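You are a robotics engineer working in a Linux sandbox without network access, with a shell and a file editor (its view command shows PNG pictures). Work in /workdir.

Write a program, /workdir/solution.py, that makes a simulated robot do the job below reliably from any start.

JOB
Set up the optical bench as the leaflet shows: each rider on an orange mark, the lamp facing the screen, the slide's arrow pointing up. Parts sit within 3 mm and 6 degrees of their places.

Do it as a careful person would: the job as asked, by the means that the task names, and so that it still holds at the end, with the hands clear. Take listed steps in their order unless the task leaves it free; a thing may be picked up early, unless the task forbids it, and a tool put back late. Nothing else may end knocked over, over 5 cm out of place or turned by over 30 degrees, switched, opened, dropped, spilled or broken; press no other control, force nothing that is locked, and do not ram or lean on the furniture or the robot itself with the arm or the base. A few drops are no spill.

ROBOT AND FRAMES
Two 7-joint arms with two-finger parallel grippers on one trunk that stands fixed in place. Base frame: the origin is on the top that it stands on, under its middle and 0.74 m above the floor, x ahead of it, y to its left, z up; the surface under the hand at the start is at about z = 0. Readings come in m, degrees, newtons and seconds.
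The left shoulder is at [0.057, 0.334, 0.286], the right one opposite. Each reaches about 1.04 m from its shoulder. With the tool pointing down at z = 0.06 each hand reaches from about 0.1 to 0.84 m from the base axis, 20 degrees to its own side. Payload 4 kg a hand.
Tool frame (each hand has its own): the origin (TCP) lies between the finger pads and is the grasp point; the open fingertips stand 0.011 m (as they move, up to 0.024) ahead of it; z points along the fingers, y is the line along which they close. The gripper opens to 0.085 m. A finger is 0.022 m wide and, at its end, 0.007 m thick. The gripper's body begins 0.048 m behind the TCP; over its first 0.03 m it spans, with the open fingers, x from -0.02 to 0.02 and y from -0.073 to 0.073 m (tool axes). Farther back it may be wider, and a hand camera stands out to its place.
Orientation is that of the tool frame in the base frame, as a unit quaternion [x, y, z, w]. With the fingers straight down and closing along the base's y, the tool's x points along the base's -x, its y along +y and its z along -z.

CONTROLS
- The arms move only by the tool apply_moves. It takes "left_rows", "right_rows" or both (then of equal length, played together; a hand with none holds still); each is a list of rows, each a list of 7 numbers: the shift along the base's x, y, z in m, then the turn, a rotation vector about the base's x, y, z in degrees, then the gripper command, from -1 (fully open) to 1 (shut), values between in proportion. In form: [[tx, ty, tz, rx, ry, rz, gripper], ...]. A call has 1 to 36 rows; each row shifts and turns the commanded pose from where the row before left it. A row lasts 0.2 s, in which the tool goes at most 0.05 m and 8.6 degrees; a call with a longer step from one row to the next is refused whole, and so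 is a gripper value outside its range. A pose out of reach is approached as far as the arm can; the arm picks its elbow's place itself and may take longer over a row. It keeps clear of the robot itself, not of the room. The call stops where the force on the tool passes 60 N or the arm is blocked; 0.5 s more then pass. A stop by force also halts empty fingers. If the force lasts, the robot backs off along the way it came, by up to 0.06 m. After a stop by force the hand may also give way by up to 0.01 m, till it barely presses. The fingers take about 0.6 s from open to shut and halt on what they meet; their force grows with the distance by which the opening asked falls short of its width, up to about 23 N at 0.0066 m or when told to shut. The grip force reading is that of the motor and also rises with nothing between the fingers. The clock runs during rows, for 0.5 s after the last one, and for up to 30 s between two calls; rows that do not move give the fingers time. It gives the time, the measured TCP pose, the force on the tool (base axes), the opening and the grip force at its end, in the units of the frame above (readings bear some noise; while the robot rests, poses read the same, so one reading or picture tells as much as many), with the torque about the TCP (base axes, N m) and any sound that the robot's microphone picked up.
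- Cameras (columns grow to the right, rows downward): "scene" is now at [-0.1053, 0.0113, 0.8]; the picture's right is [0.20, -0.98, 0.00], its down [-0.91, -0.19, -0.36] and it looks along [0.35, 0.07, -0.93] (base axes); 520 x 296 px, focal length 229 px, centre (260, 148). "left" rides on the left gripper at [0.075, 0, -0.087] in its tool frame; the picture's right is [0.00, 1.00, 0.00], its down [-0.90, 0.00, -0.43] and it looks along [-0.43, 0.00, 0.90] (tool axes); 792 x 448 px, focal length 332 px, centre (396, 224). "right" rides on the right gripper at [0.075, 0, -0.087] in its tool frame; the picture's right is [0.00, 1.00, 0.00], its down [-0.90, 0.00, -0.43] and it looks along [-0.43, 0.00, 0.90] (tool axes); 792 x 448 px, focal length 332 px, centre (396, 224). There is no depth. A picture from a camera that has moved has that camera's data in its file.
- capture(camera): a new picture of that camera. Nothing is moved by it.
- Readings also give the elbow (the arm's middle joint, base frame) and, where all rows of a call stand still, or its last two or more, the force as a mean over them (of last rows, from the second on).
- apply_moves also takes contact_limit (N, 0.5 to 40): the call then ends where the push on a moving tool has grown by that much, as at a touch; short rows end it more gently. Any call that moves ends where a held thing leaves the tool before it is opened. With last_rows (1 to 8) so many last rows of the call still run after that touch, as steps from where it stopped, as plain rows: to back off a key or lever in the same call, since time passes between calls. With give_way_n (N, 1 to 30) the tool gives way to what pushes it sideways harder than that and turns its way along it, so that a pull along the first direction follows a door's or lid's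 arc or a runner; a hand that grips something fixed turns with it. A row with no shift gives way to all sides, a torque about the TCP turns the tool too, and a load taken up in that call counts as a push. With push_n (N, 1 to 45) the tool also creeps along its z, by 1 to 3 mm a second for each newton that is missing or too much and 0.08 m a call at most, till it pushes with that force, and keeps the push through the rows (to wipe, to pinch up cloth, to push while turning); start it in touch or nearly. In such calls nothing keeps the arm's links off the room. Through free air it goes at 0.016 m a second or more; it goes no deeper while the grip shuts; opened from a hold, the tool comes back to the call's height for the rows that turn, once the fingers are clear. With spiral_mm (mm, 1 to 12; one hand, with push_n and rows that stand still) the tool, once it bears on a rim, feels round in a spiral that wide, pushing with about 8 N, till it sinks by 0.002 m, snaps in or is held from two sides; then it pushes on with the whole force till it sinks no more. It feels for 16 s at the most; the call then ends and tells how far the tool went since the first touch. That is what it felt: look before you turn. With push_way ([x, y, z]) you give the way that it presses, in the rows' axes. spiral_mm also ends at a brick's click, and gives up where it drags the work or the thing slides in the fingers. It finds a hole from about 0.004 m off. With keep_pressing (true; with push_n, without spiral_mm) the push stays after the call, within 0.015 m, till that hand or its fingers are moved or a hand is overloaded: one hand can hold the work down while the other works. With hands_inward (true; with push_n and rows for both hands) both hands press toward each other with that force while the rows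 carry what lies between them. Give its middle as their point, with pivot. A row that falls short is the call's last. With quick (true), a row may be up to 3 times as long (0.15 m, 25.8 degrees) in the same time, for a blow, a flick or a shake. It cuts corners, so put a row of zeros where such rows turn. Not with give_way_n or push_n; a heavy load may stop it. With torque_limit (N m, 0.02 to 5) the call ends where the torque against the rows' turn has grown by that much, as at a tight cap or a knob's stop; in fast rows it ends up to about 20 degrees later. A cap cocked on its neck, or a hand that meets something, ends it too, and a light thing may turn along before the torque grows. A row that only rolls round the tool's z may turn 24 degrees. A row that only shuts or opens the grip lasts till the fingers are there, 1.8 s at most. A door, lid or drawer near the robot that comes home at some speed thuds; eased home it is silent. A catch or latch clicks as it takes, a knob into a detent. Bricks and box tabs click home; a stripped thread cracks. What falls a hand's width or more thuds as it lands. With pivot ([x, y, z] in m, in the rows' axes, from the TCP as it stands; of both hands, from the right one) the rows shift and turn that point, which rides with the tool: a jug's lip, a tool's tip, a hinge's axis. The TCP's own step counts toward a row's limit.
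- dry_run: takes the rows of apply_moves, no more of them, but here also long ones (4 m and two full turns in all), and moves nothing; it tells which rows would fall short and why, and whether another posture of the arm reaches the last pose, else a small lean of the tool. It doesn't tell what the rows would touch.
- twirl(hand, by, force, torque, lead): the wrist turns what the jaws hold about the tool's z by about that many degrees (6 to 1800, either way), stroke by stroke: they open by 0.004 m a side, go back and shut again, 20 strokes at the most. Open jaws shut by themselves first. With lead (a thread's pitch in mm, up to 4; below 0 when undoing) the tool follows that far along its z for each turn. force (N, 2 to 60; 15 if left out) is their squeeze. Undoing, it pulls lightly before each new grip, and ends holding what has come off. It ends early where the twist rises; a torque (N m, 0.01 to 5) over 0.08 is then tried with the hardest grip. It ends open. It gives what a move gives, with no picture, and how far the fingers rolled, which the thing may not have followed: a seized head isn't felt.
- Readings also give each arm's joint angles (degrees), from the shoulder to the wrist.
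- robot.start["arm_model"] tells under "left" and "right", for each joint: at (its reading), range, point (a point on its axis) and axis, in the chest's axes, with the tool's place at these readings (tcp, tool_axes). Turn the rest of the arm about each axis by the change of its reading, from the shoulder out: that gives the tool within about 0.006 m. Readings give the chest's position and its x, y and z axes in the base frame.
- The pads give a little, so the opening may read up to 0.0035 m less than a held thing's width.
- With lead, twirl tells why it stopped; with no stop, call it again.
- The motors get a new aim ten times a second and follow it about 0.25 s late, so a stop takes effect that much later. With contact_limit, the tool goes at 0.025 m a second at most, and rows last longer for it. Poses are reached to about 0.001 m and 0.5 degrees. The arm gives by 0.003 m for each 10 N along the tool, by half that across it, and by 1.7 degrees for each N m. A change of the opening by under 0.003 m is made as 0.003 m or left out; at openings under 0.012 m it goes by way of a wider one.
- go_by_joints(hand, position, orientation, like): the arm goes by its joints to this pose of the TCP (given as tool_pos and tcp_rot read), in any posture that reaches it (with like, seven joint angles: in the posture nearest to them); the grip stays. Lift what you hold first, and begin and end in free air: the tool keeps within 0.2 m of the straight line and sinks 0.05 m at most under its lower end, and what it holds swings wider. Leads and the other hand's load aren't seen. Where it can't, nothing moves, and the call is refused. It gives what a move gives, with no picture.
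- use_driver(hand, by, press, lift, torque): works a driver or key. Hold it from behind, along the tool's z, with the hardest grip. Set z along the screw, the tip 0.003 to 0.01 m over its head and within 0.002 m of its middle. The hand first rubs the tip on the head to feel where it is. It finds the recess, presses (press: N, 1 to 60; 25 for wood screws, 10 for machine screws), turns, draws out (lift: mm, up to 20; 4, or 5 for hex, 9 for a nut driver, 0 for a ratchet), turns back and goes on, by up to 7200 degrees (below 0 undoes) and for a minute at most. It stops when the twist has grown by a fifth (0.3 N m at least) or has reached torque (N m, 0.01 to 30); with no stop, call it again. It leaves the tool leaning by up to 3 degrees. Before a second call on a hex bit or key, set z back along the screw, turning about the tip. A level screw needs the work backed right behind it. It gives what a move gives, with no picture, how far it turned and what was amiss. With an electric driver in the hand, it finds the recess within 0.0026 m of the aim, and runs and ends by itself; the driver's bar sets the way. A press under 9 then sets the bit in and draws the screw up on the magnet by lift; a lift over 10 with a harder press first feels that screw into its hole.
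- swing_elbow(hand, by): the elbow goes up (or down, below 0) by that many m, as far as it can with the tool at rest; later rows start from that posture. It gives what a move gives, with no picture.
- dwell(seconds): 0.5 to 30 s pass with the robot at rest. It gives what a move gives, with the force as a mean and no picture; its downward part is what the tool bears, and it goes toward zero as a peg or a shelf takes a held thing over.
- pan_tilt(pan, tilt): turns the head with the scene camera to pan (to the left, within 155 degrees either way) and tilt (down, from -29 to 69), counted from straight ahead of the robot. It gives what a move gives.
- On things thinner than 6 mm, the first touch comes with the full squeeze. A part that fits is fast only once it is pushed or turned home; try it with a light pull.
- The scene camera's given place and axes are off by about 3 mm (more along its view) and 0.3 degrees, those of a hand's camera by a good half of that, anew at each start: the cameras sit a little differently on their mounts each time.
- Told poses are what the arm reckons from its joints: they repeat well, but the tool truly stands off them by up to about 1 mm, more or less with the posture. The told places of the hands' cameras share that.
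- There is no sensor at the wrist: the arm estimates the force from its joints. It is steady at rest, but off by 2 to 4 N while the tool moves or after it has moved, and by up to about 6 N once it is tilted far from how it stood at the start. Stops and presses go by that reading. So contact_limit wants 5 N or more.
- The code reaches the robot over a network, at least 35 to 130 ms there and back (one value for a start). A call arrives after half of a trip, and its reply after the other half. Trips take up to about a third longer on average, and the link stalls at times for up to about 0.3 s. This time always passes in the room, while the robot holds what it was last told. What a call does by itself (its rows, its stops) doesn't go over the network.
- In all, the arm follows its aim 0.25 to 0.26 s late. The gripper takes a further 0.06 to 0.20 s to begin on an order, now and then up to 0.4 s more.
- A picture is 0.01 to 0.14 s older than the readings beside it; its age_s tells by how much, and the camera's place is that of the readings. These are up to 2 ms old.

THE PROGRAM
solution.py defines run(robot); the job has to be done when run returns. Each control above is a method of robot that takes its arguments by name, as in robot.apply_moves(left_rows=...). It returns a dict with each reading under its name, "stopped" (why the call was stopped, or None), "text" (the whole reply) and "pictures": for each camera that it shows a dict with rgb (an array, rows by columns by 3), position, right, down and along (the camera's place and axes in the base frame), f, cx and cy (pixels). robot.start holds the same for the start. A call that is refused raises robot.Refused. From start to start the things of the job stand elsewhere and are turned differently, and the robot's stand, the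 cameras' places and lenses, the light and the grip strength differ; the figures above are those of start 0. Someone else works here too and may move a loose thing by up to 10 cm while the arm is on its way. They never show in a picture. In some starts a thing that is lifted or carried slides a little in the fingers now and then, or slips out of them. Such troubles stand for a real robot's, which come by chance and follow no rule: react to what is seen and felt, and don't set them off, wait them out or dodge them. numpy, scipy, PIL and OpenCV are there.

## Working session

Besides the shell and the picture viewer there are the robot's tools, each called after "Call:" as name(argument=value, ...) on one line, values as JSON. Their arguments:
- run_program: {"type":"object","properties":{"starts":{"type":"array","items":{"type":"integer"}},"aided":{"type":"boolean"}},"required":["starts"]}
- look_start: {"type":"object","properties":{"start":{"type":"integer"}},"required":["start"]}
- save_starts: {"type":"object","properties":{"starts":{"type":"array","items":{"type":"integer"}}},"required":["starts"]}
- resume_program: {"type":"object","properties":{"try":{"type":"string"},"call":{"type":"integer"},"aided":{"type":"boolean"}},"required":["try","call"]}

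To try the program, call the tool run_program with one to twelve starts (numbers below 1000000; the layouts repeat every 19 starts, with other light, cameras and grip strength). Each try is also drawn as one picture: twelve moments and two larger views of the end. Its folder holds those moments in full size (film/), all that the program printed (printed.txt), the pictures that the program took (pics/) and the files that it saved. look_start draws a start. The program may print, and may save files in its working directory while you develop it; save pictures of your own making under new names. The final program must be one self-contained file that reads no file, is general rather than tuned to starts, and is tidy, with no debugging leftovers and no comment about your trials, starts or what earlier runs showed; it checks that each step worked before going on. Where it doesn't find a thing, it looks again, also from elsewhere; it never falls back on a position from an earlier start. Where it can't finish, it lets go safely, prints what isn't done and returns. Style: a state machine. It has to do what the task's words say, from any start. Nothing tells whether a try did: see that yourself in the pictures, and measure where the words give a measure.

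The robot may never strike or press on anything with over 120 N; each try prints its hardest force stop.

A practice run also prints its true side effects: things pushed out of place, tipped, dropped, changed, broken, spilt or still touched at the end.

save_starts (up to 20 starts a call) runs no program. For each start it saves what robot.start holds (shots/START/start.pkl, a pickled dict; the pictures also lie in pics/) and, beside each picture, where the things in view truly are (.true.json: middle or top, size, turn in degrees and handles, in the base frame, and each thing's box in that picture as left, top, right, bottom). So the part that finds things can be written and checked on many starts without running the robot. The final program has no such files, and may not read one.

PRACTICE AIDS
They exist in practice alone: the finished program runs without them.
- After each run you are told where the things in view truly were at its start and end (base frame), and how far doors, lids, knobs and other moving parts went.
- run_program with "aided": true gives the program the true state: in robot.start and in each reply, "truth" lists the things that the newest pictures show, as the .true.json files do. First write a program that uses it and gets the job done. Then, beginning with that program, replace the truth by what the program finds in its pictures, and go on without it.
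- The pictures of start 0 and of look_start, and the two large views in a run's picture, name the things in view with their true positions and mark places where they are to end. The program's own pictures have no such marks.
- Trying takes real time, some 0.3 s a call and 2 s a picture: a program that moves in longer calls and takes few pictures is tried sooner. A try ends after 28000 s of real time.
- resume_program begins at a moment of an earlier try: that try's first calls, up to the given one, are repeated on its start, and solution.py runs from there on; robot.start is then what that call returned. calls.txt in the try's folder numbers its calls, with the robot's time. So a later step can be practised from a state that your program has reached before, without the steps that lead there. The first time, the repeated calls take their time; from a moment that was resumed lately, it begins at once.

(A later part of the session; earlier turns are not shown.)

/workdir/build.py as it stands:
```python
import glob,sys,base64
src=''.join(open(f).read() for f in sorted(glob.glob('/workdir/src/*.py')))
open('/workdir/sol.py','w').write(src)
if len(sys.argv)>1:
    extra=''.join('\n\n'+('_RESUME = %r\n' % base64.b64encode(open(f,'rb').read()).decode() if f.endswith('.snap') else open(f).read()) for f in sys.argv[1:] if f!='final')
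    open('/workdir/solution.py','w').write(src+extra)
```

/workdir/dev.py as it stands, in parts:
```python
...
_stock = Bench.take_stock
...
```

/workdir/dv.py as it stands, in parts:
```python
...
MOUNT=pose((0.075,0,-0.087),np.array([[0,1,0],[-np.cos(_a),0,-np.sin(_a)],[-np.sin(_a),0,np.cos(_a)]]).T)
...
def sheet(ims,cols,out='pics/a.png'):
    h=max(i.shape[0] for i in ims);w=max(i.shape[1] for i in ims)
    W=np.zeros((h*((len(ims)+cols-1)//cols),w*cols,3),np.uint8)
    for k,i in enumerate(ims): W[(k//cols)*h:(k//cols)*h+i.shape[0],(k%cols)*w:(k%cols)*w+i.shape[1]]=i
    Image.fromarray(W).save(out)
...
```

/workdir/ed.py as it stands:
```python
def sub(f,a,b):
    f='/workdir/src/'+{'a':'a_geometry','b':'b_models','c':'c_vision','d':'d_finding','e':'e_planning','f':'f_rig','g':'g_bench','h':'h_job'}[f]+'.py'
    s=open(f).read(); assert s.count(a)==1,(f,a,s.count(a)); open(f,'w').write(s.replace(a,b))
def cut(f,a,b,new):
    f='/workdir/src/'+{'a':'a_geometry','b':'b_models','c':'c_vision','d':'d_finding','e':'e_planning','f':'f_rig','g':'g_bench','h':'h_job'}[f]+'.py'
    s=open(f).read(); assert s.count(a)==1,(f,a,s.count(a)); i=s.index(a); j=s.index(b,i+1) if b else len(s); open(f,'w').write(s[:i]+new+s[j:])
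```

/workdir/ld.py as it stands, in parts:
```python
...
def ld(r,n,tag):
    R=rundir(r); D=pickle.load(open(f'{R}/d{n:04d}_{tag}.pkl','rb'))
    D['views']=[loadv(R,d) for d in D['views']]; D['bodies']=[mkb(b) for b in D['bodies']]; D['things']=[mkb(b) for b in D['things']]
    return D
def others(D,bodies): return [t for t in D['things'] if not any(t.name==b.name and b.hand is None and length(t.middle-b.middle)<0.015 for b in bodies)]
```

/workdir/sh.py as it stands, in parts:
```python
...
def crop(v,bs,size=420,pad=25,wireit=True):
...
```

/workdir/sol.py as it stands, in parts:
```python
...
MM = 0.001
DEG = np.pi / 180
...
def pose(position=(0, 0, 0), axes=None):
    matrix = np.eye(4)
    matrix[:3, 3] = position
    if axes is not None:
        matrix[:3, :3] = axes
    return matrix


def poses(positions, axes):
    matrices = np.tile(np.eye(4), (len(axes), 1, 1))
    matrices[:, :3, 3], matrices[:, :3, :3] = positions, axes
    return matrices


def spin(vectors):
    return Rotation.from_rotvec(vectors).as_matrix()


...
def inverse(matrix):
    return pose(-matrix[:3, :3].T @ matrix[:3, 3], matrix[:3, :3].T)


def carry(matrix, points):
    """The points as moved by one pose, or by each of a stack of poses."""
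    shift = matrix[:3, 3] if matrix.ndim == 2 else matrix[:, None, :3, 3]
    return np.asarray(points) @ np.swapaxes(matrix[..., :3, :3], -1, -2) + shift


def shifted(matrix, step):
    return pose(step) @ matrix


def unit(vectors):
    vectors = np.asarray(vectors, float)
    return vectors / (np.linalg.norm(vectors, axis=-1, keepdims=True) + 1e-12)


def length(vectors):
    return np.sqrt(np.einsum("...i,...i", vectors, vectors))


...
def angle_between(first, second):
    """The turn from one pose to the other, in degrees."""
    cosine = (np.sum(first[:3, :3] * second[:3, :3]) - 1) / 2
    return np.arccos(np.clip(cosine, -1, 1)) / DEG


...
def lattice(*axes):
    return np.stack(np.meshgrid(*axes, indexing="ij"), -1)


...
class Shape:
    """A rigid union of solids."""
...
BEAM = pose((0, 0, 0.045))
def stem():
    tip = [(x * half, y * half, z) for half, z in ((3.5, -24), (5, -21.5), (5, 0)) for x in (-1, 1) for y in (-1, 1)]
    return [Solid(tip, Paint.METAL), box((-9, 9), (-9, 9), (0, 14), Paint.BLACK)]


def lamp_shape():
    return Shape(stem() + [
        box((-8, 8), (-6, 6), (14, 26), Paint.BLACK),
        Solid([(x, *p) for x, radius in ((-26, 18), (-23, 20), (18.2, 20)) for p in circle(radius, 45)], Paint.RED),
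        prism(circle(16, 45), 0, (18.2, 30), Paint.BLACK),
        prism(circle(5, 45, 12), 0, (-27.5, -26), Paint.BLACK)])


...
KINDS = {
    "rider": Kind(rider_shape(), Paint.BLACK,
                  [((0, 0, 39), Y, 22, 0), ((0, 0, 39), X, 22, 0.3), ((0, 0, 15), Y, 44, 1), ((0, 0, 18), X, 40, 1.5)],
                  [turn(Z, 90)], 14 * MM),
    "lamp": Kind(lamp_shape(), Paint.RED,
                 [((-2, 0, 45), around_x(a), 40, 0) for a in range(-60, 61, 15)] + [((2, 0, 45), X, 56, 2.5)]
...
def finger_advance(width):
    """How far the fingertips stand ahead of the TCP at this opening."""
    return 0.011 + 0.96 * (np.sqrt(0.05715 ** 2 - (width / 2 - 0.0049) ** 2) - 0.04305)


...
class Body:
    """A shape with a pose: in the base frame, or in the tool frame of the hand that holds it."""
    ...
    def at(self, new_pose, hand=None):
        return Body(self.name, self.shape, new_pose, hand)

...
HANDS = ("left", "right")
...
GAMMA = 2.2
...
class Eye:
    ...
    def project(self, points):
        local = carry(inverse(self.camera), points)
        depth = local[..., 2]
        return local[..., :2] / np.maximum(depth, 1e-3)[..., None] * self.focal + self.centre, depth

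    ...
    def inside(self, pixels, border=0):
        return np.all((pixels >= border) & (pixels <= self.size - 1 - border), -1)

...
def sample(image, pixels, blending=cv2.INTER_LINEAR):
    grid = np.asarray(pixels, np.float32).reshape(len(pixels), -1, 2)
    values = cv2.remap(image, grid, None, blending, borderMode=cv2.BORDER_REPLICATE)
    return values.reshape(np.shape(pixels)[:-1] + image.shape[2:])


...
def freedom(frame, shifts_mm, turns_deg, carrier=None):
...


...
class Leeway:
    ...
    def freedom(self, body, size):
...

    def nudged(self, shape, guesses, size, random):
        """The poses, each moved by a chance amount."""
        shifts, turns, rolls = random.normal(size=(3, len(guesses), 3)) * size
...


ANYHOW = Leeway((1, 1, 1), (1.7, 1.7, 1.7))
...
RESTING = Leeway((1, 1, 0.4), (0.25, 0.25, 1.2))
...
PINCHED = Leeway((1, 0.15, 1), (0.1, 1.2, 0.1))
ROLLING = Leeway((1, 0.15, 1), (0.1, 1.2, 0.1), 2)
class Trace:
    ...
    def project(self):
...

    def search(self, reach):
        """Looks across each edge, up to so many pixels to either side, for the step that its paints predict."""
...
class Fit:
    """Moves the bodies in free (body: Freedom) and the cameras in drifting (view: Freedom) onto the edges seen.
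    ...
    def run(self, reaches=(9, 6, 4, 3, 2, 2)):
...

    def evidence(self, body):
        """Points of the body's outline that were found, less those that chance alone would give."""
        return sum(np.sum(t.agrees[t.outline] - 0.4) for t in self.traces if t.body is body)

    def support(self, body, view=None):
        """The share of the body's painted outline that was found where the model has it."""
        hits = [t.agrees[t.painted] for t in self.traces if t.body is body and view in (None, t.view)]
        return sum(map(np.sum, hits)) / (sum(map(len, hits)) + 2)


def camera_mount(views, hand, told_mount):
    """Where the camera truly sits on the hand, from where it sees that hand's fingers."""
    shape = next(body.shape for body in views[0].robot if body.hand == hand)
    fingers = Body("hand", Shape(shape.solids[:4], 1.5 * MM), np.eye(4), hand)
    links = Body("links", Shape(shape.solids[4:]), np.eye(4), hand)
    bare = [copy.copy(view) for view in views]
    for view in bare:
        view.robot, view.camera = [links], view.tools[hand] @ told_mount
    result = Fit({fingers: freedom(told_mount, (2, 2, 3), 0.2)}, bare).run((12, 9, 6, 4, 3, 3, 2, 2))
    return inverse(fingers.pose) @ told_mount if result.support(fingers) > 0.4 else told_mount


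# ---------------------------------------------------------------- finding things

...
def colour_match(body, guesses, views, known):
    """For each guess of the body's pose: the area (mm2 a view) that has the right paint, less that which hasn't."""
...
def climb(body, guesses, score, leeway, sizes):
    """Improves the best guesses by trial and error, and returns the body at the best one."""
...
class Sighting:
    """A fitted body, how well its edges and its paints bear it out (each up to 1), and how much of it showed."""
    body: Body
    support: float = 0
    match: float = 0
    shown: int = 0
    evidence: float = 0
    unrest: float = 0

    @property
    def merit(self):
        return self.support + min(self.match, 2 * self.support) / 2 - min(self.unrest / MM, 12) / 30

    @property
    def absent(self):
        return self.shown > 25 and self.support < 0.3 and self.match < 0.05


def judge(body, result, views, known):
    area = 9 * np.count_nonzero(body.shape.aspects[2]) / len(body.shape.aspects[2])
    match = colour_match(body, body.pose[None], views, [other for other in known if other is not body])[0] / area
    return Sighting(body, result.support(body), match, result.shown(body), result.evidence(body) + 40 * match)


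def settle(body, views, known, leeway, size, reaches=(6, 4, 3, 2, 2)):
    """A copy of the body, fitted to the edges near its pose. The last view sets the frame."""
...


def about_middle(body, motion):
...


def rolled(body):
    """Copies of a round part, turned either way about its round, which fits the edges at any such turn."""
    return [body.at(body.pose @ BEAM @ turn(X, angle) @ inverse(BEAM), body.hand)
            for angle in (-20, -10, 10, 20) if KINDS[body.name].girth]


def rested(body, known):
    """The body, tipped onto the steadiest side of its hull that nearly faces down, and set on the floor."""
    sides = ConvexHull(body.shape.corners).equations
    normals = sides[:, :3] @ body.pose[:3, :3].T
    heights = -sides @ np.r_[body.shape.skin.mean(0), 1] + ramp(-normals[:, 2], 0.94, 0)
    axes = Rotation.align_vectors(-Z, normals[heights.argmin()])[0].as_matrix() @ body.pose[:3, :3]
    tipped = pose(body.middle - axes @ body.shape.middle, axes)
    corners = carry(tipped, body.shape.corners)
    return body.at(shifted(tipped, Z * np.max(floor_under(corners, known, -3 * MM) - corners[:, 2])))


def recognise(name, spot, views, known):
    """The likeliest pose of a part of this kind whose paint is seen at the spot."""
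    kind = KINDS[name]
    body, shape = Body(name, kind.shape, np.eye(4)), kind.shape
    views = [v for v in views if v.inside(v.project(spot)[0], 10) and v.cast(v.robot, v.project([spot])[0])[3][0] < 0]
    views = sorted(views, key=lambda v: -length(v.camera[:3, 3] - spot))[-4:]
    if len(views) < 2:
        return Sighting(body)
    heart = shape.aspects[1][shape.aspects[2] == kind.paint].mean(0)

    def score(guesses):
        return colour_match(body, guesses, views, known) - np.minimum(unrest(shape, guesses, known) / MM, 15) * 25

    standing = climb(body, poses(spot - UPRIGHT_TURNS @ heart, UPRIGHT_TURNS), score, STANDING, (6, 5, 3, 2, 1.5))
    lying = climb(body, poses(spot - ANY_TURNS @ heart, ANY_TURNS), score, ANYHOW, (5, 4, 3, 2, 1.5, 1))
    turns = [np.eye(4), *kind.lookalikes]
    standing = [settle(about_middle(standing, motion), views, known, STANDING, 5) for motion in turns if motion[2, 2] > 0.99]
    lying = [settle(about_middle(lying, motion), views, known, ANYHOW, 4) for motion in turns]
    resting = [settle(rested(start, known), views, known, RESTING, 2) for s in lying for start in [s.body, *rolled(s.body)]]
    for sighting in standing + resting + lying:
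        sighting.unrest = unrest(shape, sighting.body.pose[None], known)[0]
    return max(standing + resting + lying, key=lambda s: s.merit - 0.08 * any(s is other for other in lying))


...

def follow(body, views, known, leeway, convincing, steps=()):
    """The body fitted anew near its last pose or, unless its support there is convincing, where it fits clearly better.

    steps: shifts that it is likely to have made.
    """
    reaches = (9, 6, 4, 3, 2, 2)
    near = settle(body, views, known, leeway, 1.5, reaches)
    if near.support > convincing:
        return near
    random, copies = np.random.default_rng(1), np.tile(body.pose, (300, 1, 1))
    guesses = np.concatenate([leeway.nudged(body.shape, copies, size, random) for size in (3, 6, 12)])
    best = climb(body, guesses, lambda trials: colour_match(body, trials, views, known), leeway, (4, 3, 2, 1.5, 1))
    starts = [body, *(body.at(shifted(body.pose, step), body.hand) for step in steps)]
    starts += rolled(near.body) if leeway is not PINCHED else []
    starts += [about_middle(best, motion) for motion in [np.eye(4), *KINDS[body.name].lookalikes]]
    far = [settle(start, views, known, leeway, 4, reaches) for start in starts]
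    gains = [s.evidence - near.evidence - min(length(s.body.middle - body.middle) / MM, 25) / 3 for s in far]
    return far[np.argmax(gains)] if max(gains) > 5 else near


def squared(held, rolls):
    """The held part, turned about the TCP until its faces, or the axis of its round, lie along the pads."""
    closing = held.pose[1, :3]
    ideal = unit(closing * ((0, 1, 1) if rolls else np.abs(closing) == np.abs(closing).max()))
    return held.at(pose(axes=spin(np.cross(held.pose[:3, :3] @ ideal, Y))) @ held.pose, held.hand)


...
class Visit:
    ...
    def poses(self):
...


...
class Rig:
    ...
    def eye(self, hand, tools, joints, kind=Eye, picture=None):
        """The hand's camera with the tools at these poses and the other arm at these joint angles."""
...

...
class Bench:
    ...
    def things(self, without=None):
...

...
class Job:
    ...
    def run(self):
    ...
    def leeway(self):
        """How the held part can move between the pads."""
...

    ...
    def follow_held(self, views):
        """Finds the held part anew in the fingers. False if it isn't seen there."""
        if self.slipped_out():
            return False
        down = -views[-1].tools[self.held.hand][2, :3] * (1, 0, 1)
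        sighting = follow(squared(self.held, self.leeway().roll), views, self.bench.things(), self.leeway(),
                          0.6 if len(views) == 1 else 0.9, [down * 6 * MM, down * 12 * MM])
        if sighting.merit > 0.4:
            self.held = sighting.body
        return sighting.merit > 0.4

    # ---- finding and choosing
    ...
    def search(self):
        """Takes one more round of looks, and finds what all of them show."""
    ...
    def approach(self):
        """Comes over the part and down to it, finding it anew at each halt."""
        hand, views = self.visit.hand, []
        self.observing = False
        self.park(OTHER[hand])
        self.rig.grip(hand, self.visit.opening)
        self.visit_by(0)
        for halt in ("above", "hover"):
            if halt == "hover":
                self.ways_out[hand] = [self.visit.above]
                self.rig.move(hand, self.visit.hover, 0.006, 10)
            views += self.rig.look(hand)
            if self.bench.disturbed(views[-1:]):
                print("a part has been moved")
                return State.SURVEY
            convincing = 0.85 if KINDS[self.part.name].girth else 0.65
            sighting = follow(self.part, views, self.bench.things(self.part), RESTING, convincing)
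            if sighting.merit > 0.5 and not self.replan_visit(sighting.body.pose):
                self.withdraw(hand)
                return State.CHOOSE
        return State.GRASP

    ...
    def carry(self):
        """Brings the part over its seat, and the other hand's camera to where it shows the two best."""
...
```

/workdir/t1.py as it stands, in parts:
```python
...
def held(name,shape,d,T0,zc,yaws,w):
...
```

View /workdir/pics/a.png

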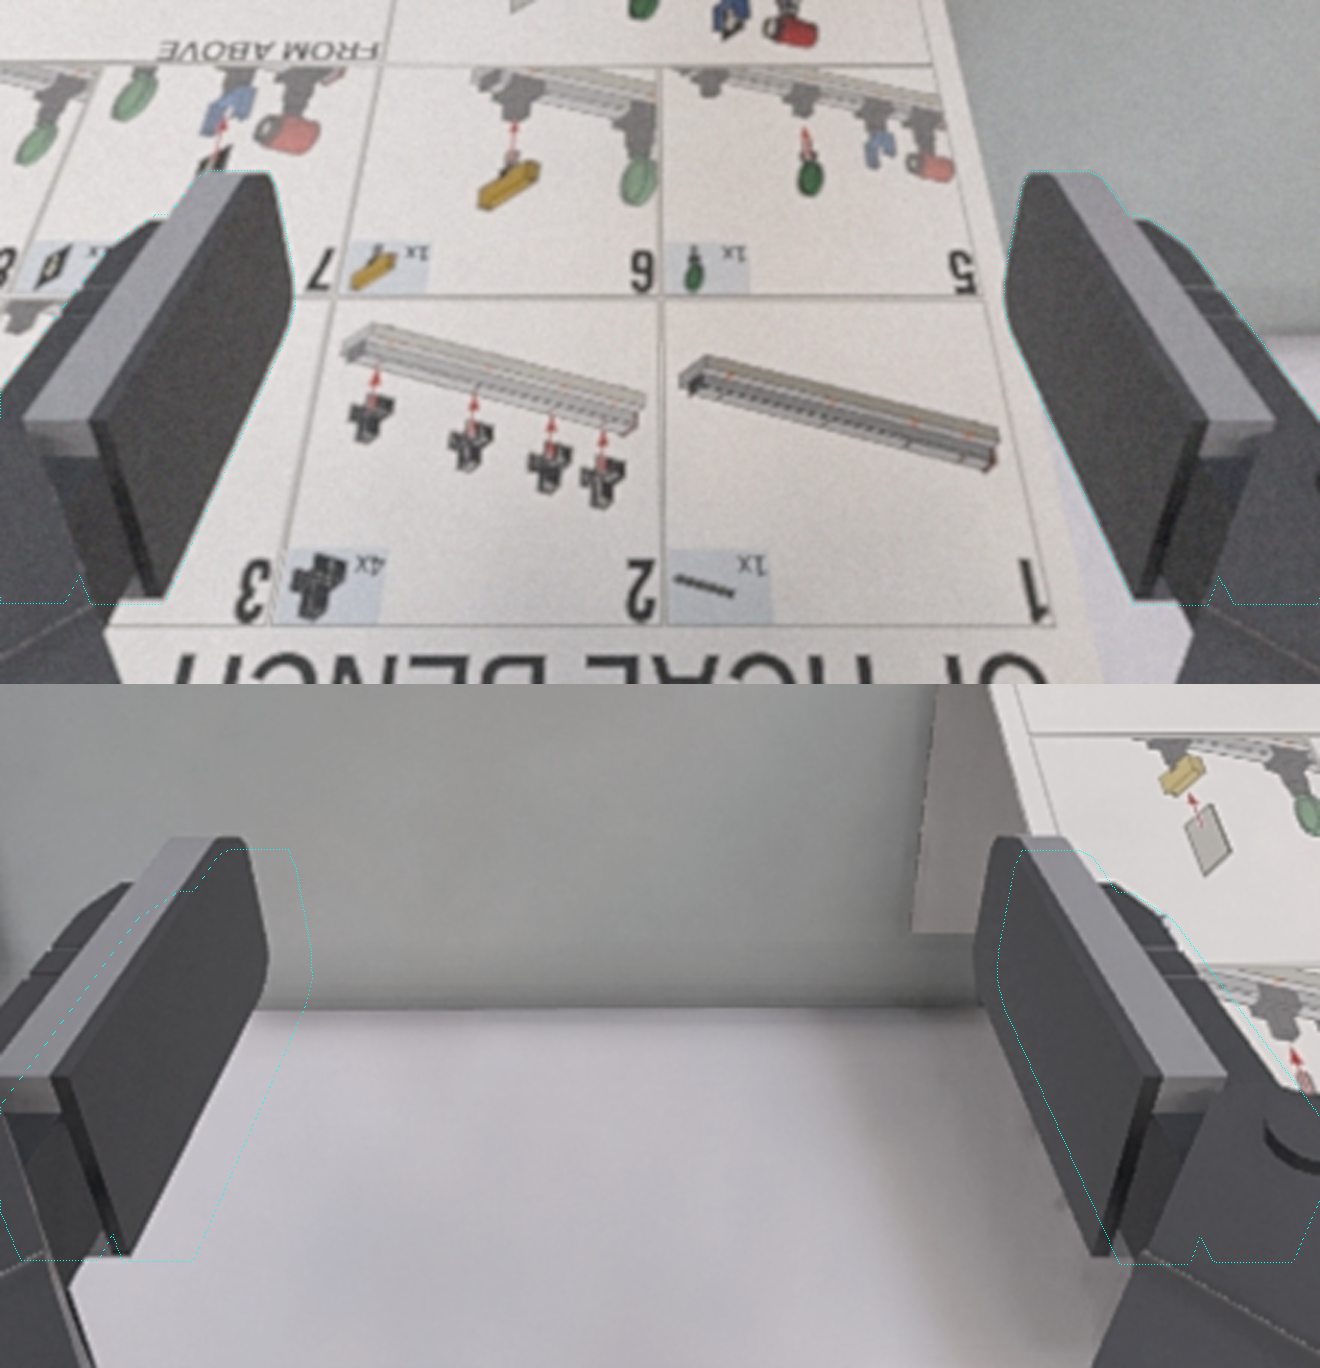

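```bash
cd /workdir && ls shots | tr '\n' ' '; ls runs | tr '\n' ' '; nproc; python - <<'E'
from ed import *
cut('c','def camera_mount(',None,'''def camera_mount(views, hand, told_mount):
    """Where the camera truly sits on the hand, from where it sees that hand's fingers."""
    shape = next(body.shape for body in views[0].robot if body.hand == hand)
    pads, links = Shape(shape.solids[:4], 1.5 * MM), Body("links", Shape(shape.solids[4:]), np.eye(4), hand)
    bare, found = [copy.copy(view) for view in views], [(0.4, told_mount)]
    for view in bare:
        view.robot, view.camera = [links], view.tools[hand] @ told_mount
    for step in itertools.product((0, -4 * MM, 4 * MM), (0, -4 * MM, 4 * MM), [0]):
        fingers = Body("hand", pads, pose(told_mount[:3, :3] @ step), hand)
        result = Fit({fingers: freedom(told_mount, (2, 2, 3), 0.2)}, bare).run((12, 9, 6, 4, 3, 3, 2, 2))
        found.append((result.support(fingers), inverse(fingers.pose) @ told_mount))
    return max(found, key=lambda pair: pair[0])[1]
''')
E
python build.py; cat > t31.py <<'E'
from ld import *
import os,copy
def allfits(views,hand,told_mount):
    shape = next(body.shape for body in views[0].robot if body.hand == hand)
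    pads, links = Shape(shape.solids[:4], 1.5 * MM), Body("links", Shape(shape.solids[4:]), np.eye(4), hand)
    bare, found = [copy.copy(view) for view in views], []
    for view in bare:
        view.robot, view.camera = [links], view.tools[hand] @ told_mount
    for step in itertools.product((0, -4 * MM, 4 * MM), (0, -4 * MM, 4 * MM), [0]):
        fingers = Body("hand", pads, pose(told_mount[:3, :3] @ step), hand)
        result = Fit({fingers: freedom(told_mount, (2, 2, 3), 0.2)}, bare).run((12, 9, 6, 4, 3, 3, 2, 2))
        found.append((result.support(fingers), inverse(fingers.pose) @ told_mount))
    return found
for R in sorted(glob.glob('/workdir/runs/01[347]_*')):
    D=ld(R,int(sorted(glob.glob(R+'/d*_stock.pkl'))[0].split('/d')[-1][:4]),'stock')
    for h in HANDS:
        vs=[v for v in D['views'] if v.hand==h]; t=time.time()
        F=allfits(vs,h,MOUNT); b=max(F,key=lambda p:p[0])
        print(R[-11:],h,'was',(inverse(vs[0].tools[h])@vs[0].camera-MOUNT)[:3,3]/MM,'best',(b[1]-MOUNT)[:3,3]/MM,np.array([f[0] for f in F]),'%.1f'%(time.time()-t))
E
python t31.py
```

```text
0 1 10 11 12 13 14 15 16 17 18 2 3 4 5 6 7 8 9 002_start1 003_start0 004_start6 005_start16 006_start0 006_start1 006_start10 006_start11 006_start2 006_start3 006_start4 006_start5 006_start6 006_start7 006_start8 006_start9 007_start12 007_start13 007_start14 007_start15 007_start16 007_start17 007_start18 008_start3 009_start7 010_start7 011_start7 012_start7 013_start0 013_start7 014_start1 014_start18 014_start2 014_start6 015_start1 016_start1 017_start1 017_start3 017_start4 017_start5 017_start8 017_start9 2
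/013_start0 left was [-1.62 -0.03  2.64] best [-1.71 -0.05  2.61] [0.93 0.93 0.92 0.47 0.26 0.42 0.57 0.27 0.52] 0.6
/013_start0 right was [-0.14  0.21  0.12] best [-0.19  0.2   0.08] [0.95 0.96 0.95 0.96 0.96 0.8  0.95 0.29 0.29] 0.6
/013_start7 left was [-1.1   1.23  2.56] best [-1.17  1.45  2.54] [0.96 0.95 0.95 0.96 0.96 0.96 0.23 0.27 0.49] 0.6
/013_start7 right was [-0.12 -1.75 -1.1 ] best [-0.22 -1.66 -1.19] [0.94 0.95 0.95 0.21 0.21 0.24 0.94 0.94 0.94] 0.6
/014_start1 left was [ 0.17 -1.12 -1.72] best [ 0.18 -1.09 -1.71] [0.96 0.96 0.96 0.16 0.16 0.28 0.96 0.96 0.31] 0.6
/014_start1 right was [ 0.66 -0.18 -0.53] best [ 0.58 -0.21 -0.6 ] [0.97 0.97 0.97 0.4  0.37 0.38 0.97 0.35 0.97] 0.6
014_start18 left was [-0.86 -1.73  1.73] best [-0.85 -1.75  1.74] [0.96 0.96 0.97 0.18 0.2  0.45 0.96 0.96 0.56] 0.6
014_start18 right was [ 0.5  -1.19 -0.22] best [ 0.35 -1.13 -0.37] [0.96 0.97 0.96 0.21 0.15 0.35 0.97 0.97 0.96] 0.6
/014_start2 left was [ 0.95 -1.26  2.95] best [ 0.81 -1.35  2.84] [0.96 0.96 0.96 0.24 0.24 0.43 0.96 0.31 0.56] 0.6
/014_start2 right was [-0.87  1.36  0.3 ] best [-0.97  1.39  0.22] [0.96 0.96 0.95 0.96 0.96 0.95 0.22 0.21 0.41] 0.6
/014_start6 left was [-1.05  0.57  0.13] best [-1.1   0.69  0.09] [0.96 0.96 0.43 0.96 0.96 0.42 0.57 0.26 0.47] 0.6
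/014_start6 right was [-0.73 -0.11 -1.8 ] best [-0.8   0.03 -1.87] [0.95 0.95 0.36 0.95 0.95 0.39 0.95 0.95 0.35] 0.5
/017_start1 left was [ 0.16 -1.09 -1.72] best [ 0.11 -1.07 -1.77] [0.97 0.97 0.96 0.17 0.19 0.29 0.97 0.97 0.32] 0.5
/017_start1 right was [ 0.65 -0.15 -0.54] best [ 0.63 -0.19 -0.55] [0.96 0.96 0.95 0.53 0.37 0.38 0.95 0.34 0.95] 0.5
/017_start3 left was [-1.4  -0.05 -0.8 ] best [-1.39 -0.04 -0.79] [0.93 0.94 0.41 0.94 0.94 0.31 0.93 0.58 0.33] 0.5
/017_start3 right was [-0.68 -1.5   0.69] best [-0.61 -1.47  0.74] [0.96 0.96 0.96 0.22 0.21 0.35 0.96 0.96 0.96] 0.6
/017_start4 left was [-1.62  0.03  3.97] best [-1.69 -0.08  3.98] [0.96 0.96 0.96 0.55 0.96 0.47 0.55 0.28 0.5 ] 0.6
/017_start4 right was [ 0.3 -0.5  0.5] best [-3.1   3.33  2.45] [0.96 0.95 0.45 0.96 0.95 0.35 0.21 0.23 0.45] 0.5
/017_start5 left was [ 2.48  0.7  -1.87] best [ 2.44  0.72 -1.91] [0.93 0.93 0.93 0.93 0.33 0.93 0.37 0.25 0.37] 0.6
/017_start5 right was [-0.16 -0.23 -1.62] best [-0.14 -0.3  -1.6 ] [0.96 0.96 0.37 0.96 0.48 0.35 0.96 0.96 0.34] 0.6
/017_start8 left was [-1.45 -2.19 -2.38] best [-1.5  -2.16 -2.43] [0.96 0.96 0.42 0.25 0.19 0.28 0.96 0.96 0.46] 0.6
/017_start8 right was [0.75 1.73 0.4 ] best [0.62 1.77 0.28] [0.97 0.97 0.97 0.97 0.97 0.97 0.16 0.16 0.19] 0.6
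/017_start9 left was [-2.99  0.03  1.72] best [-3.01  0.03  1.72] [0.97 0.97 0.39 0.5  0.5  0.42 0.57 0.57 0.38] 0.6
/017_start9 right was [-1.61 -1.54 -0.65] best [-1.64 -1.55 -0.67] [0.97 0.97 0.42 0.22 0.18 0.34 0.97 0.97 0.31] 0.6
```

```bash
cd /workdir && cat t28.py; cat t13.py all.sh | head -60; cp -r src src_017
```

```text
from ld import *
from t24 import terr
import re,os
# re-run follow on all dumps of a kind; print merit stats and the bad ones
names=sys.argv[1].split(','); rows=[]
for R in sorted(glob.glob('runs/'+sys.argv[2])):
    for l in open(R+'/log.txt'):
        m=re.search(r'follow \[(.*?)\] (\w+) (\w+) sup ([\d.]+)',l)
        if not m or m[2] not in names: continue
        n=int(m[1].split(',')[-1]); D=ld(os.path.basename(R),n,'follow'); b=D['bodies'][0]; vs=D['views']; kn=others(D,[b])
        if b.hand:
            rolls=b.name in('lamp','lens') and abs(b.pose[1,0])<0.5
            lee=ROLLING if rolls else PINCHED; down=-vs[-1].tools[b.hand][2,:3]*(1,0,1); st=[down*6*MM,down*12*MM]; c=0.6 if len(vs)==1 else 0.9
        else: lee,st,c=RESTING,[],0.85
        s=follow(b,vs,kn,lee,c,st); w=vs[-1].placed(s.body); T=[t for t in D['truth'] if t['name'].endswith(b.name)]
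        e=min([length(carry(w,b.shape.middle)-t['centre']) for t in T],default=0)/MM
        rows.append((b.name,len(vs),bool(b.hand),s.support,s.merit,e))
        if e>3 or s.merit<0.7: print(R[5:],n,len(vs),b.name,b.hand,'was',m[4],'sup %.2f m %.2f sh %d'%(s.support,s.match,s.shown),np.round((s.body.middle-b.middle)/MM,1),terr(s.body,w,D['truth']),flush=True)
for nm in names:
    r=np.array([x[3:] for x in rows if x[0]==nm]); print(nm,len(r),'support pct',np.percentile(r[:,0],[5,25,50]).round(2),'merit',np.percentile(r[:,1],[5,25,50]).round(2))
from t10 import *
import sys
def cviews(s):
    vs,truth=sviews(s)
    for h in HANDS:
        own=[v for v in vs if v.hand==h]; M=camera_mount(own,h,MOUNT)
        for v in own: v.camera=v.camera@inverse(MOUNT)@M
    return vs,truth
def fixed(s): return [Body(n,Shape(so,5*MM),p) for n,so,p in pickle.load(open(f'pics/fix{s}.pkl','rb'))]
if __name__=='__main__':
 for s in map(int,sys.argv[1:]):
    vs,truth=cviews(s); known=fixed(s); t0=time.time(); out=[]; parts=[]
    for name,n in (('lamp',1),('frame',1),('lens',1),('clip',1),('screen',1),('rider',4),('slide',1)):
        F=find_parts(name,n,vs,known); known+=[f.body for f in F]; parts+=[f.body for f in F]
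        if len(F)<n: out.append(f'{name} MISSING')
        for f in F:
            b=f.body; t=min([t for t in truth if t['name'].endswith(name)],key=lambda t:length(b.middle[:2]-t['centre'][:2]))
            e=(b.middle-t['centre'])/MM; tilt=np.degrees(np.arccos(b.pose[2,2])); dy=(np.degrees(np.arctan2(b.pose[1,0],b.pose[0,0]))-t['yaw']+(90 if name in('slide','screen') else 0)+90)%180-90
            if length(e)>4.5 or (abs(tilt-t['tilt'])>2.5 and tilt<175) or (abs(dy)>3 and t['tilt']<30) or f.merit<0.85: out.append('%s e%s tilt %.0f/%d dyaw %.0f s%.2f m%.2f'%(name,e.round(),tilt,t['tilt'],dy,f.support,f.match))
    print(s,'%.0fs'%(time.time()-t0),'; '.join(out))
    pickle.dump([(b.name,b.pose) for b in parts],open(f'pics/parts{s}.pkl','wb'))
export OMP_NUM_THREADS=1 OPENBLAS_NUM_THREADS=1; (python $1 0 1 2 3 4 5 6 7 8 9 > /tmp/o1 2>&1 &  python $1 10 11 12 13 14 15 16 17 18 > /tmp/o2 2>&1; wait); cat /tmp/o1 /tmp/o2
```

```bash
cd /workdir && python - <<'E'
from ed import *
sub('c','itertools.product((0, -4 * MM, 4 * MM), (0, -4 * MM, 4 * MM), [0]):','lattice(range(-6, 7, 3), range(-6, 7, 3), [0]).reshape(-1, 3) * MM:')
sub('b','''def lamp_shape():''','''STEM = Shape(stem())


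def lamp_shape():''')
cut('d','def rolled(body):','def rested(','''def rolled(body, views, span):
    """Copies of a round part, turned about its round (which fits at any turn) to where its stem's edges show best."""
    if not KINDS[body.name].girth:
        return []
    guesses = body.pose @ poses(BEAM[:3, 3], spin(np.outer(np.arange(-span, span) * DEG, X))) @ inverse(BEAM)
    (points, ways), score = STEM.edge_points, 0
    for view in views:
        placed, tone = view.tools.get(body.hand, np.eye(4)) @ guesses, view.light ** (0.5 / GAMMA) * 160
        pixels = view.project(carry(placed, points))[0]
        along = unit(view.project(carry(placed, points + ways * MM))[0] - pixels) * 1.5
        across, lengthwise = (length(sample(tone, pixels + way) - sample(tone, pixels - way))
                              for way in (along[..., ::-1] * (1, -1), along))
        score += np.sum(view.inside(pixels) * (across - lengthwise) / (across + lengthwise + 12), 1)
    peaks = np.nonzero(score == ndimage.maximum_filter(score, 9))[0]
    return [body.at(guesses[k], body.hand) for k in peaks[np.argsort(-score[peaks])[:3]]]


''')
sub('d','for start in [s.body, *rolled(s.body)]]','''for start in [s.body]]''')
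sub('d','''    resting = [settle(rested(start, known), views, known, RESTING, 2) for s in lying for start in [s.body]]''',
'''    lying += [settle(start, views, known, ANYHOW, 2) for s in lying for start in rolled(s.body, views, 180)]
    resting = [settle(rested(s.body, known), views, known, RESTING, 2) for s in lying]''')
cut('d','def follow(','def squared(','''def follow(body, views, known, leeway, convincing, steps=(), possible=lambda found: True):
    """The body fitted anew near its last pose, or at a possible one where it fits clearly better.

    convincing: the support that spares a wide search. steps: shifts that it is likely to have made.
    """
    reaches = (9, 6, 4, 3, 2, 2)
    near = settle(body, views, known, leeway, 1.5, reaches)
    far = [settle(start, views, known, leeway, 1.5) for start in rolled(near.body, views, 45) * (leeway is not PINCHED)]
    if near.support < convincing:
        random, copies = np.random.default_rng(1), np.tile(body.pose, (300, 1, 1))
        guesses = np.concatenate([leeway.nudged(body.shape, copies, size, random) for size in (3, 6, 12)])
        best = climb(body, guesses, lambda trials: colour_match(body, trials, views, known), leeway, (4, 3, 2, 1.5, 1))
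        starts = [body, *(body.at(shifted(body.pose, step), body.hand) for step in steps)]
        starts += [about_middle(best, motion) for motion in [np.eye(4), *KINDS[body.name].lookalikes]]
        far += [settle(start, views, known, leeway, 4, reaches) for start in starts]

    def gain(sighting):
        return sighting.evidence - (5 + min(length(sighting.body.middle - body.middle) / MM, 25) / 3) * (sighting is not near)

    return max([near, *(sighting for sighting in far if possible(sighting.body))], key=gain)


def between_pads(held, width):
    """Whether some of the part lies between the pads."""
    points = carry(held.pose, held.shape.skin) - Z * (finger_advance(width) - 18 * MM)
    return np.all(np.abs(points) < (13 * MM, width / 2 + 2 * MM, 20 * MM), 1).any()


''')
sub('h','''                          0.6 if len(views) == 1 else 0.9, [down * 6 * MM, down * 12 * MM])
        if sighting.merit > 0.4:
            self.held = sighting.body
        return sighting.merit > 0.4
''','''                          0.6 if len(views) == 1 else 0.9, [down * 6 * MM, down * 12 * MM],
                          partial(between_pads, width=self.pinch))
        seen = min(sighting.merit, sighting.support) > 0.4
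        if seen:
            self.held = sighting.body
        return seen
''')
sub('h','''            convincing = 0.85 if KINDS[self.part.name].girth else 0.65
            sighting = follow(self.part, views, self.bench.things(self.part), RESTING, convincing)
''','''            sighting = follow(self.part, views, self.bench.things(self.part), RESTING, 0.75)
''')
E
python build.py; sed -i 's/else: lee,st,c=RESTING,\[\],0.85/else: lee,st,c=RESTING,[],0.75/' t28.py; export OMP_NUM_THREADS=1; (python t28.py lens '01[347]*' > /tmp/o1 2>&1 & python t28.py lamp '01[347]*' > /tmp/o2 2>&1; wait); cat /tmp/o1 /tmp/o2 | cut -c1-170
```

```text
014_start6 367 2 lens left was 0.49 sup 0.65 m 0.01 sh 292 [ 0.2 -0.  -0.1] [[ 0.7 -0.7 -0.4] yaw 0.0 tilt 0.4/1]
017_start8 229 1 lens right was 0.67 sup 0.67 m 0.00 sh 114 [-0.5 -0.1 -0. ] [[-0.6 -2.  -0.3] yaw 2.9 tilt 92.7/93]
lens 75 support pct [0.69 0.81 0.85] merit [0.79 0.92 1.02]
013_start0 144 1 lamp None was 0.74 sup 0.95 m 0.89 sh 160 [-3.3  0.9 -0.4] [[-3.1  1.3 -1.1] yaw 0.6 tilt 8.4/0]
013_start7 177 1 lamp None was 0.69 sup 0.83 m 0.56 sh 169 [8.4 4.1 2. ] [[8.9 7.  1.3] yaw 0.1 tilt 25.8/0]
013_start7 179 2 lamp None was 0.74 sup 0.84 m 0.58 sh 318 [8.4 3.8 2. ] [[8.9 6.9 1.2] yaw 0.1 tilt 25.8/0]
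013_start7 185 1 lamp right was 0.86 sup 0.94 m 0.57 sh 108 [ 0.5 -0.3 -0.3] [[ 1.1  3.3 -0.8] yaw 0.1 tilt 3.7/0]
014_start1 266 1 lamp right was 0.31 sup 0.54 m 0.31 sh 105 [  0.4  -0.2 -10. ] [[-1.5  1.5 -1.6] yaw -0.5 tilt 76.7/77]
014_start1 271 2 lamp right was 0.28 sup 0.63 m 0.64 sh 203 [ 21.4  -2.3 -24.8] [[ 2.1 -2.6 -2.4] yaw 1.2 tilt 6.2/10]
014_start18 168 2 lamp None was 0.78 sup 0.90 m 0.87 sh 271 [-6.7 -0.2 -1.2] [[-6.9  1.7 -0.3] yaw 0.1 tilt 16.6/2]
014_start2 157 2 lamp left was 0.86 sup 0.95 m 0.69 sh 260 [-1.7  0.3  2.6] [[-1.9  0.6 -3. ] yaw 0.5 tilt 42.8/43]
014_start2 160 2 lamp left was 0.85 sup 0.95 m 0.68 sh 258 [-0.1  0.4 -0.6] [[-2.1  1.  -2.3] yaw 0.4 tilt 42.9/43]
014_start6 185 2 lamp right was 0.00 sup 0.00 m 0.00 sh 18 [-12.9  -6.3 -48. ] [[-176.6  215.4  160.9] yaw -39.2 tilt 13.7/64]
017_start9 143 2 lamp None was 0.90 sup 0.96 m 0.86 sh 252 [-2.4  2.  -7.5] [[-1.5  1.2 -6.8] yaw -0.4 tilt 57.5/74]
lamp 90 support pct [0.74 0.85 0.91] merit [0.94 1.05 1.15]
```

```bash
cd /workdir && cat > t32.py <<'E'
from sh import *
ims=[]
for a in sys.argv[1:]:
    r,n=a.split(':'); D=ld(r,int(n),'follow'); b=D['bodies'][0]; vs=D['views']; kn=others(D,[b]); lee=ROLLING if b.hand else RESTING
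    near=settle(b,vs,kn,lee,1.5,(9,6,4,3,2,2)); far=[settle(s,vs,kn,lee,1.5) for s in rolled(near.body,vs,45)]
    print(a,[ '%.0f: ev %.0f sup %.2f m %.2f'%(angle_between(s.body.pose,b.pose),s.evidence,s.support,s.match) for s in [near]+far])
    best=max(far,key=lambda s:s.evidence)
    ims+=[crop(vs[-1],[near.body]),crop(vs[-1],[best.body])]
sheet(ims,4)
E
python t32.py 013_start0:144 013_start7:179 014_start18:168 017_start9:143
```

```text
013_start0:144 ['0: ev 108 sup 0.93 m 0.86', '13: ev 109 sup 0.95 m 0.86', '27: ev 102 sup 0.86 m 0.80', '9: ev 126 sup 0.95 m 0.89']
013_start7:179 ['0: ev 150 sup 0.95 m 0.59', '23: ev 167 sup 0.84 m 0.58', '1: ev 149 sup 0.95 m 0.59', '41: ev 118 sup 0.78 m 0.51']
014_start18:168 ['1: ev 162 sup 0.88 m 0.80', '16: ev 174 sup 0.90 m 0.87', '27: ev 156 sup 0.82 m 0.78', '28: ev 160 sup 0.83 m 0.79']
017_start9:143 ['0: ev 152 sup 0.90 m 0.82', '19: ev 177 sup 0.96 m 0.86', '27: ev 119 sup 0.78 m 0.70', '41: ev 130 sup 0.76 m 0.64']
```

View /workdir/pics/a.png

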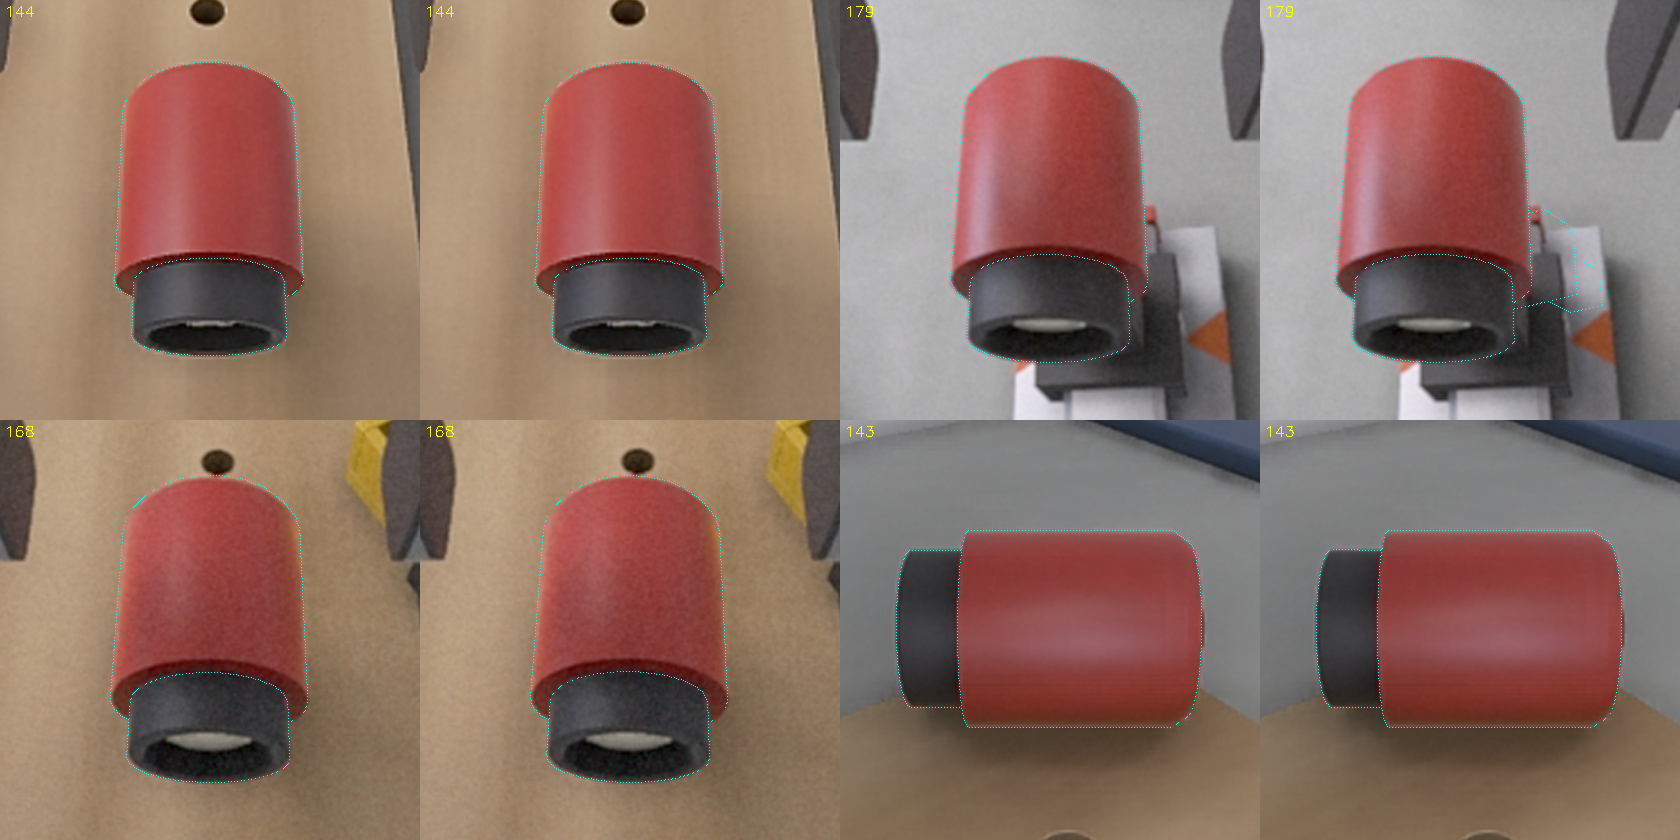

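```bash
cd /workdir && python - <<'E'
from ed import *
cut('c','    def evidence(self, body):','    def support(','''    def evidence(self, body, chance=0.4, below=1):
        """Points of the body's outline, below this height on it, that were found, less the share that chance would give."""
        return sum(np.sum(t.agrees[t.outline & (t.points[:, 2] < below)] - chance) for t in self.traces if t.body is body)

''')
sub('d','''    evidence: float = 0
''','''    evidence: float = 0
    stem_evidence: float = 0
''')
sub('d','''result.evidence(body) + 40 * match)''','''result.evidence(body) + 40 * match,
                    result.evidence(body, 0.6, 15 * MM))''')
cut('d','def rolled(body, views','def rested(','''def rolled(sighting, views, known, leeway, span):
    """The sighting or, of a round part (whose round fits at any turn), one that is turned to where its stem shows."""
    body, (points, ways), score = sighting.body, STEM.edge_points, 0
    if not KINDS[body.name].girth or leeway is PINCHED:
        return sighting
    guesses = body.pose @ poses(BEAM[:3, 3], spin(np.outer(np.arange(-span, span) * DEG, X))) @ inverse(BEAM)
    for view in views:
        placed, tone = view.tools.get(body.hand, np.eye(4)) @ guesses, view.light ** (0.5 / GAMMA) * 160
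        pixels = view.project(carry(placed, points))[0]
        along = unit(view.project(carry(placed, points + ways * MM))[0] - pixels) * 1.5
        across, lengthwise = (length(sample(tone, pixels + way) - sample(tone, pixels - way))
                              for way in (along[..., ::-1] * (1, -1), along))
        score += np.sum(view.inside(pixels) * (across - lengthwise) / (across + lengthwise + 12), 1)
    peaks = np.nonzero(score == ndimage.maximum_filter(score, 9))[0]
    turned = [settle(body.at(guesses[k], body.hand), views, known, leeway, 1.5) for k in peaks[np.argsort(-score[peaks])[:3]]]
    best = max(turned, key=lambda s: s.stem_evidence)
    return best if best.stem_evidence > max(sighting.stem_evidence + 6, 3) else sighting


''')
sub('d','''    lying += [settle(start, views, known, ANYHOW, 2) for s in lying for start in rolled(s.body, views, 180)]
''','''    lying = [rolled(sighting, views, known, ANYHOW, 180) for sighting in lying]
''')
cut('d','    near = settle(body, views, known, leeway, 1.5, reaches)','def between_pads','''    near = rolled(settle(body, views, known, leeway, 1.5, reaches), views, known, leeway, 45)
    if near.support > convincing:
        return near
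    random, copies = np.random.default_rng(1), np.tile(body.pose, (300, 1, 1))
    guesses = np.concatenate([leeway.nudged(body.shape, copies, size, random) for size in (3, 6, 12)])
    best = climb(body, guesses, lambda trials: colour_match(body, trials, views, known), leeway, (4, 3, 2, 1.5, 1))
    starts = [body, *(body.at(shifted(body.pose, step), body.hand) for step in steps)]
    starts += [about_middle(best, motion) for motion in [np.eye(4), *KINDS[body.name].lookalikes]]
    far = [settle(start, views, known, leeway, 4, reaches) for start in starts]
    gains = [(s.evidence - near.evidence - min(length(s.body.middle - body.middle) / MM, 25) / 3) * possible(s.body) for s in far]
    return rolled(far[np.argmax(gains)], views, known, leeway, 45) if max(gains) > 5 else near


''')
E
python build.py; export OMP_NUM_THREADS=1; (python t28.py lens '01[347]*' > /tmp/o1 2>&1 & python t28.py lamp '01[347]*' > /tmp/o2 2>&1; wait); cat /tmp/o1 /tmp/o2 | cut -c1-170; sh all.sh t13.py
```

```text
014_start6 367 2 lens left was 0.49 sup 0.65 m 0.01 sh 292 [ 0.2 -0.  -0.1] [[ 0.7 -0.7 -0.4] yaw 0.0 tilt 0.4/1]
017_start1 237 1 lens None was 0.78 sup 0.76 m 0.45 sh 203 [ 0.2  2.3 -0.1] [[ 0.6 10.3  2.5] yaw 1.4 tilt 95.2/83]
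017_start1 239 2 lens None was 0.80 sup 0.75 m 0.49 sh 408 [ 0.4  0.5 -0. ] [[ 0.4 11.4  2.8] yaw 10.1 tilt 92.7/83]
017_start1 381 1 lens None was 0.67 sup 0.75 m 0.48 sh 199 [-0.6  0.6 -0.5] [[-0.3 -4.3 -0.4] yaw -6.5 tilt 93.1/93]
017_start8 229 1 lens right was 0.67 sup 0.67 m 0.00 sh 114 [-0.5 -0.1 -0. ] [[-0.6 -2.  -0.3] yaw 2.9 tilt 92.7/93]
lens 75 support pct [0.71 0.81 0.85] merit [0.79 0.92 1.  ]
013_start7 177 1 lamp None was 0.69 sup 0.91 m 0.57 sh 111 [-0.1  0.1 -0.3] [[ 0.4  3.1 -1. ] yaw 0.3 tilt 2.9/0]
013_start7 179 2 lamp None was 0.74 sup 0.95 m 0.59 sh 227 [-0.2 -0.1 -0.4] [[ 0.2  3.  -1.2] yaw 0.2 tilt 2.9/0]
013_start7 185 1 lamp right was 0.86 sup 0.94 m 0.57 sh 108 [ 0.5 -0.3 -0.3] [[ 1.1  3.3 -0.8] yaw 0.1 tilt 3.7/0]
014_start1 266 1 lamp right was 0.31 sup 0.54 m 0.31 sh 105 [  0.4  -0.2 -10. ] [[-1.5  1.5 -1.6] yaw -0.5 tilt 76.7/77]
014_start1 271 2 lamp right was 0.28 sup 0.63 m 0.64 sh 203 [ 21.4  -2.3 -24.8] [[ 2.1 -2.6 -2.4] yaw 1.2 tilt 6.2/10]
014_start2 157 2 lamp left was 0.86 sup 0.95 m 0.69 sh 260 [-1.7  0.3  2.6] [[-1.9  0.6 -3. ] yaw 0.5 tilt 42.8/43]
014_start2 160 2 lamp left was 0.85 sup 0.95 m 0.68 sh 258 [-0.1  0.4 -0.6] [[-2.1  1.  -2.3] yaw 0.4 tilt 42.9/43]
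014_start6 185 2 lamp right was 0.00 sup 0.00 m 0.00 sh 18 [-12.9  -6.3 -48. ] [[-176.6  215.4  160.9] yaw -39.2 tilt 13.7/64]
lamp 90 support pct [0.74 0.85 0.91] merit [0.94 1.05 1.18]
0 18s 
1 16s 
2 16s screen MISSING
3 16s lamp e[ 1. -0.  1.] tilt 77/73 dyaw -1 s0.90 m0.91
4 15s 
5 17s lens e[ 0. -1.  1.] tilt 69/64 dyaw 0 s0.84 m0.37
6 18s 
7 19s 
8 15s 
9 13s lamp e[-0. -0.  1.] tilt 77/74 dyaw -0 s0.86 m0.75
10 20s 
11 17s 
12 16s 
13 17s 
14 16s 
15 18s 
16 16s 
17 19s 
18 14s 
```

```bash
cd /workdir && cat > t32.py <<'E'
from sh import *
import sol
ims=[]; _s=sol.settle; got=[]
def st(*a): r=_s(*a); got.append(r); return r
sol.settle=st
for a in sys.argv[1:]:
    r,n=a.split(':'); D=ld(r,int(n),'follow'); b=D['bodies'][0]; vs=D['views']; kn=others(D,[b]); lee=ROLLING if b.hand else RESTING
    got.clear(); near=st(b,vs,kn,lee,1.5,(9,6,4,3,2,2)); sol.rolled(near,vs,kn,lee,45)
    print(a,[ '%.0f: ev %.0f stem %.1f sup %.2f m %.2f'%(angle_between(s.body.pose,b.pose),s.evidence,s.stem_evidence,s.support,s.match) for s in got])
    best=max(got[1:],key=lambda s:s.evidence)
    ims+=[crop(vs[-1],[near.body]),crop(vs[-1],[best.body])]
sheet(ims,4)
E
python t32.py 017_start1:237 017_start1:239 017_start1:381 013_start7:179 014_start18:168 | cut -c1-250
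```

```text
017_start1:237 ['1: ev 89 stem -27.6 sup 0.76 m 0.45', '29: ev 122 stem -2.0 sup 0.78 m 0.52', '2: ev 95 stem -21.6 sup 0.76 m 0.45', '12: ev 93 stem -23.6 sup 0.78 m 0.47']
017_start1:239 ['0: ev 165 stem -44.2 sup 0.75 m 0.49', '31: ev 198 stem -16.8 sup 0.78 m 0.56', '42: ev 173 stem -47.8 sup 0.79 m 0.55', '0: ev 168 stem -47.2 sup 0.77 m 0.49']
017_start1:381 ['1: ev 86 stem -20.0 sup 0.75 m 0.48', '9: ev 107 stem -5.2 sup 0.67 m 0.53', '18: ev 85 stem -31.8 sup 0.72 m 0.53', '29: ev 59 stem -49.2 sup 0.65 m 0.33']
013_start7:179 ['0: ev 150 stem 0.0 sup 0.95 m 0.59', '23: ev 167 stem -21.6 sup 0.84 m 0.58', '1: ev 149 stem 0.0 sup 0.95 m 0.59', '41: ev 118 stem -45.6 sup 0.78 m 0.51']
014_start18:168 ['1: ev 162 stem 0.0 sup 0.88 m 0.80', '16: ev 174 stem -0.6 sup 0.90 m 0.87', '27: ev 156 stem -20.0 sup 0.82 m 0.78', '28: ev 160 stem -19.8 sup 0.83 m 0.79']
```

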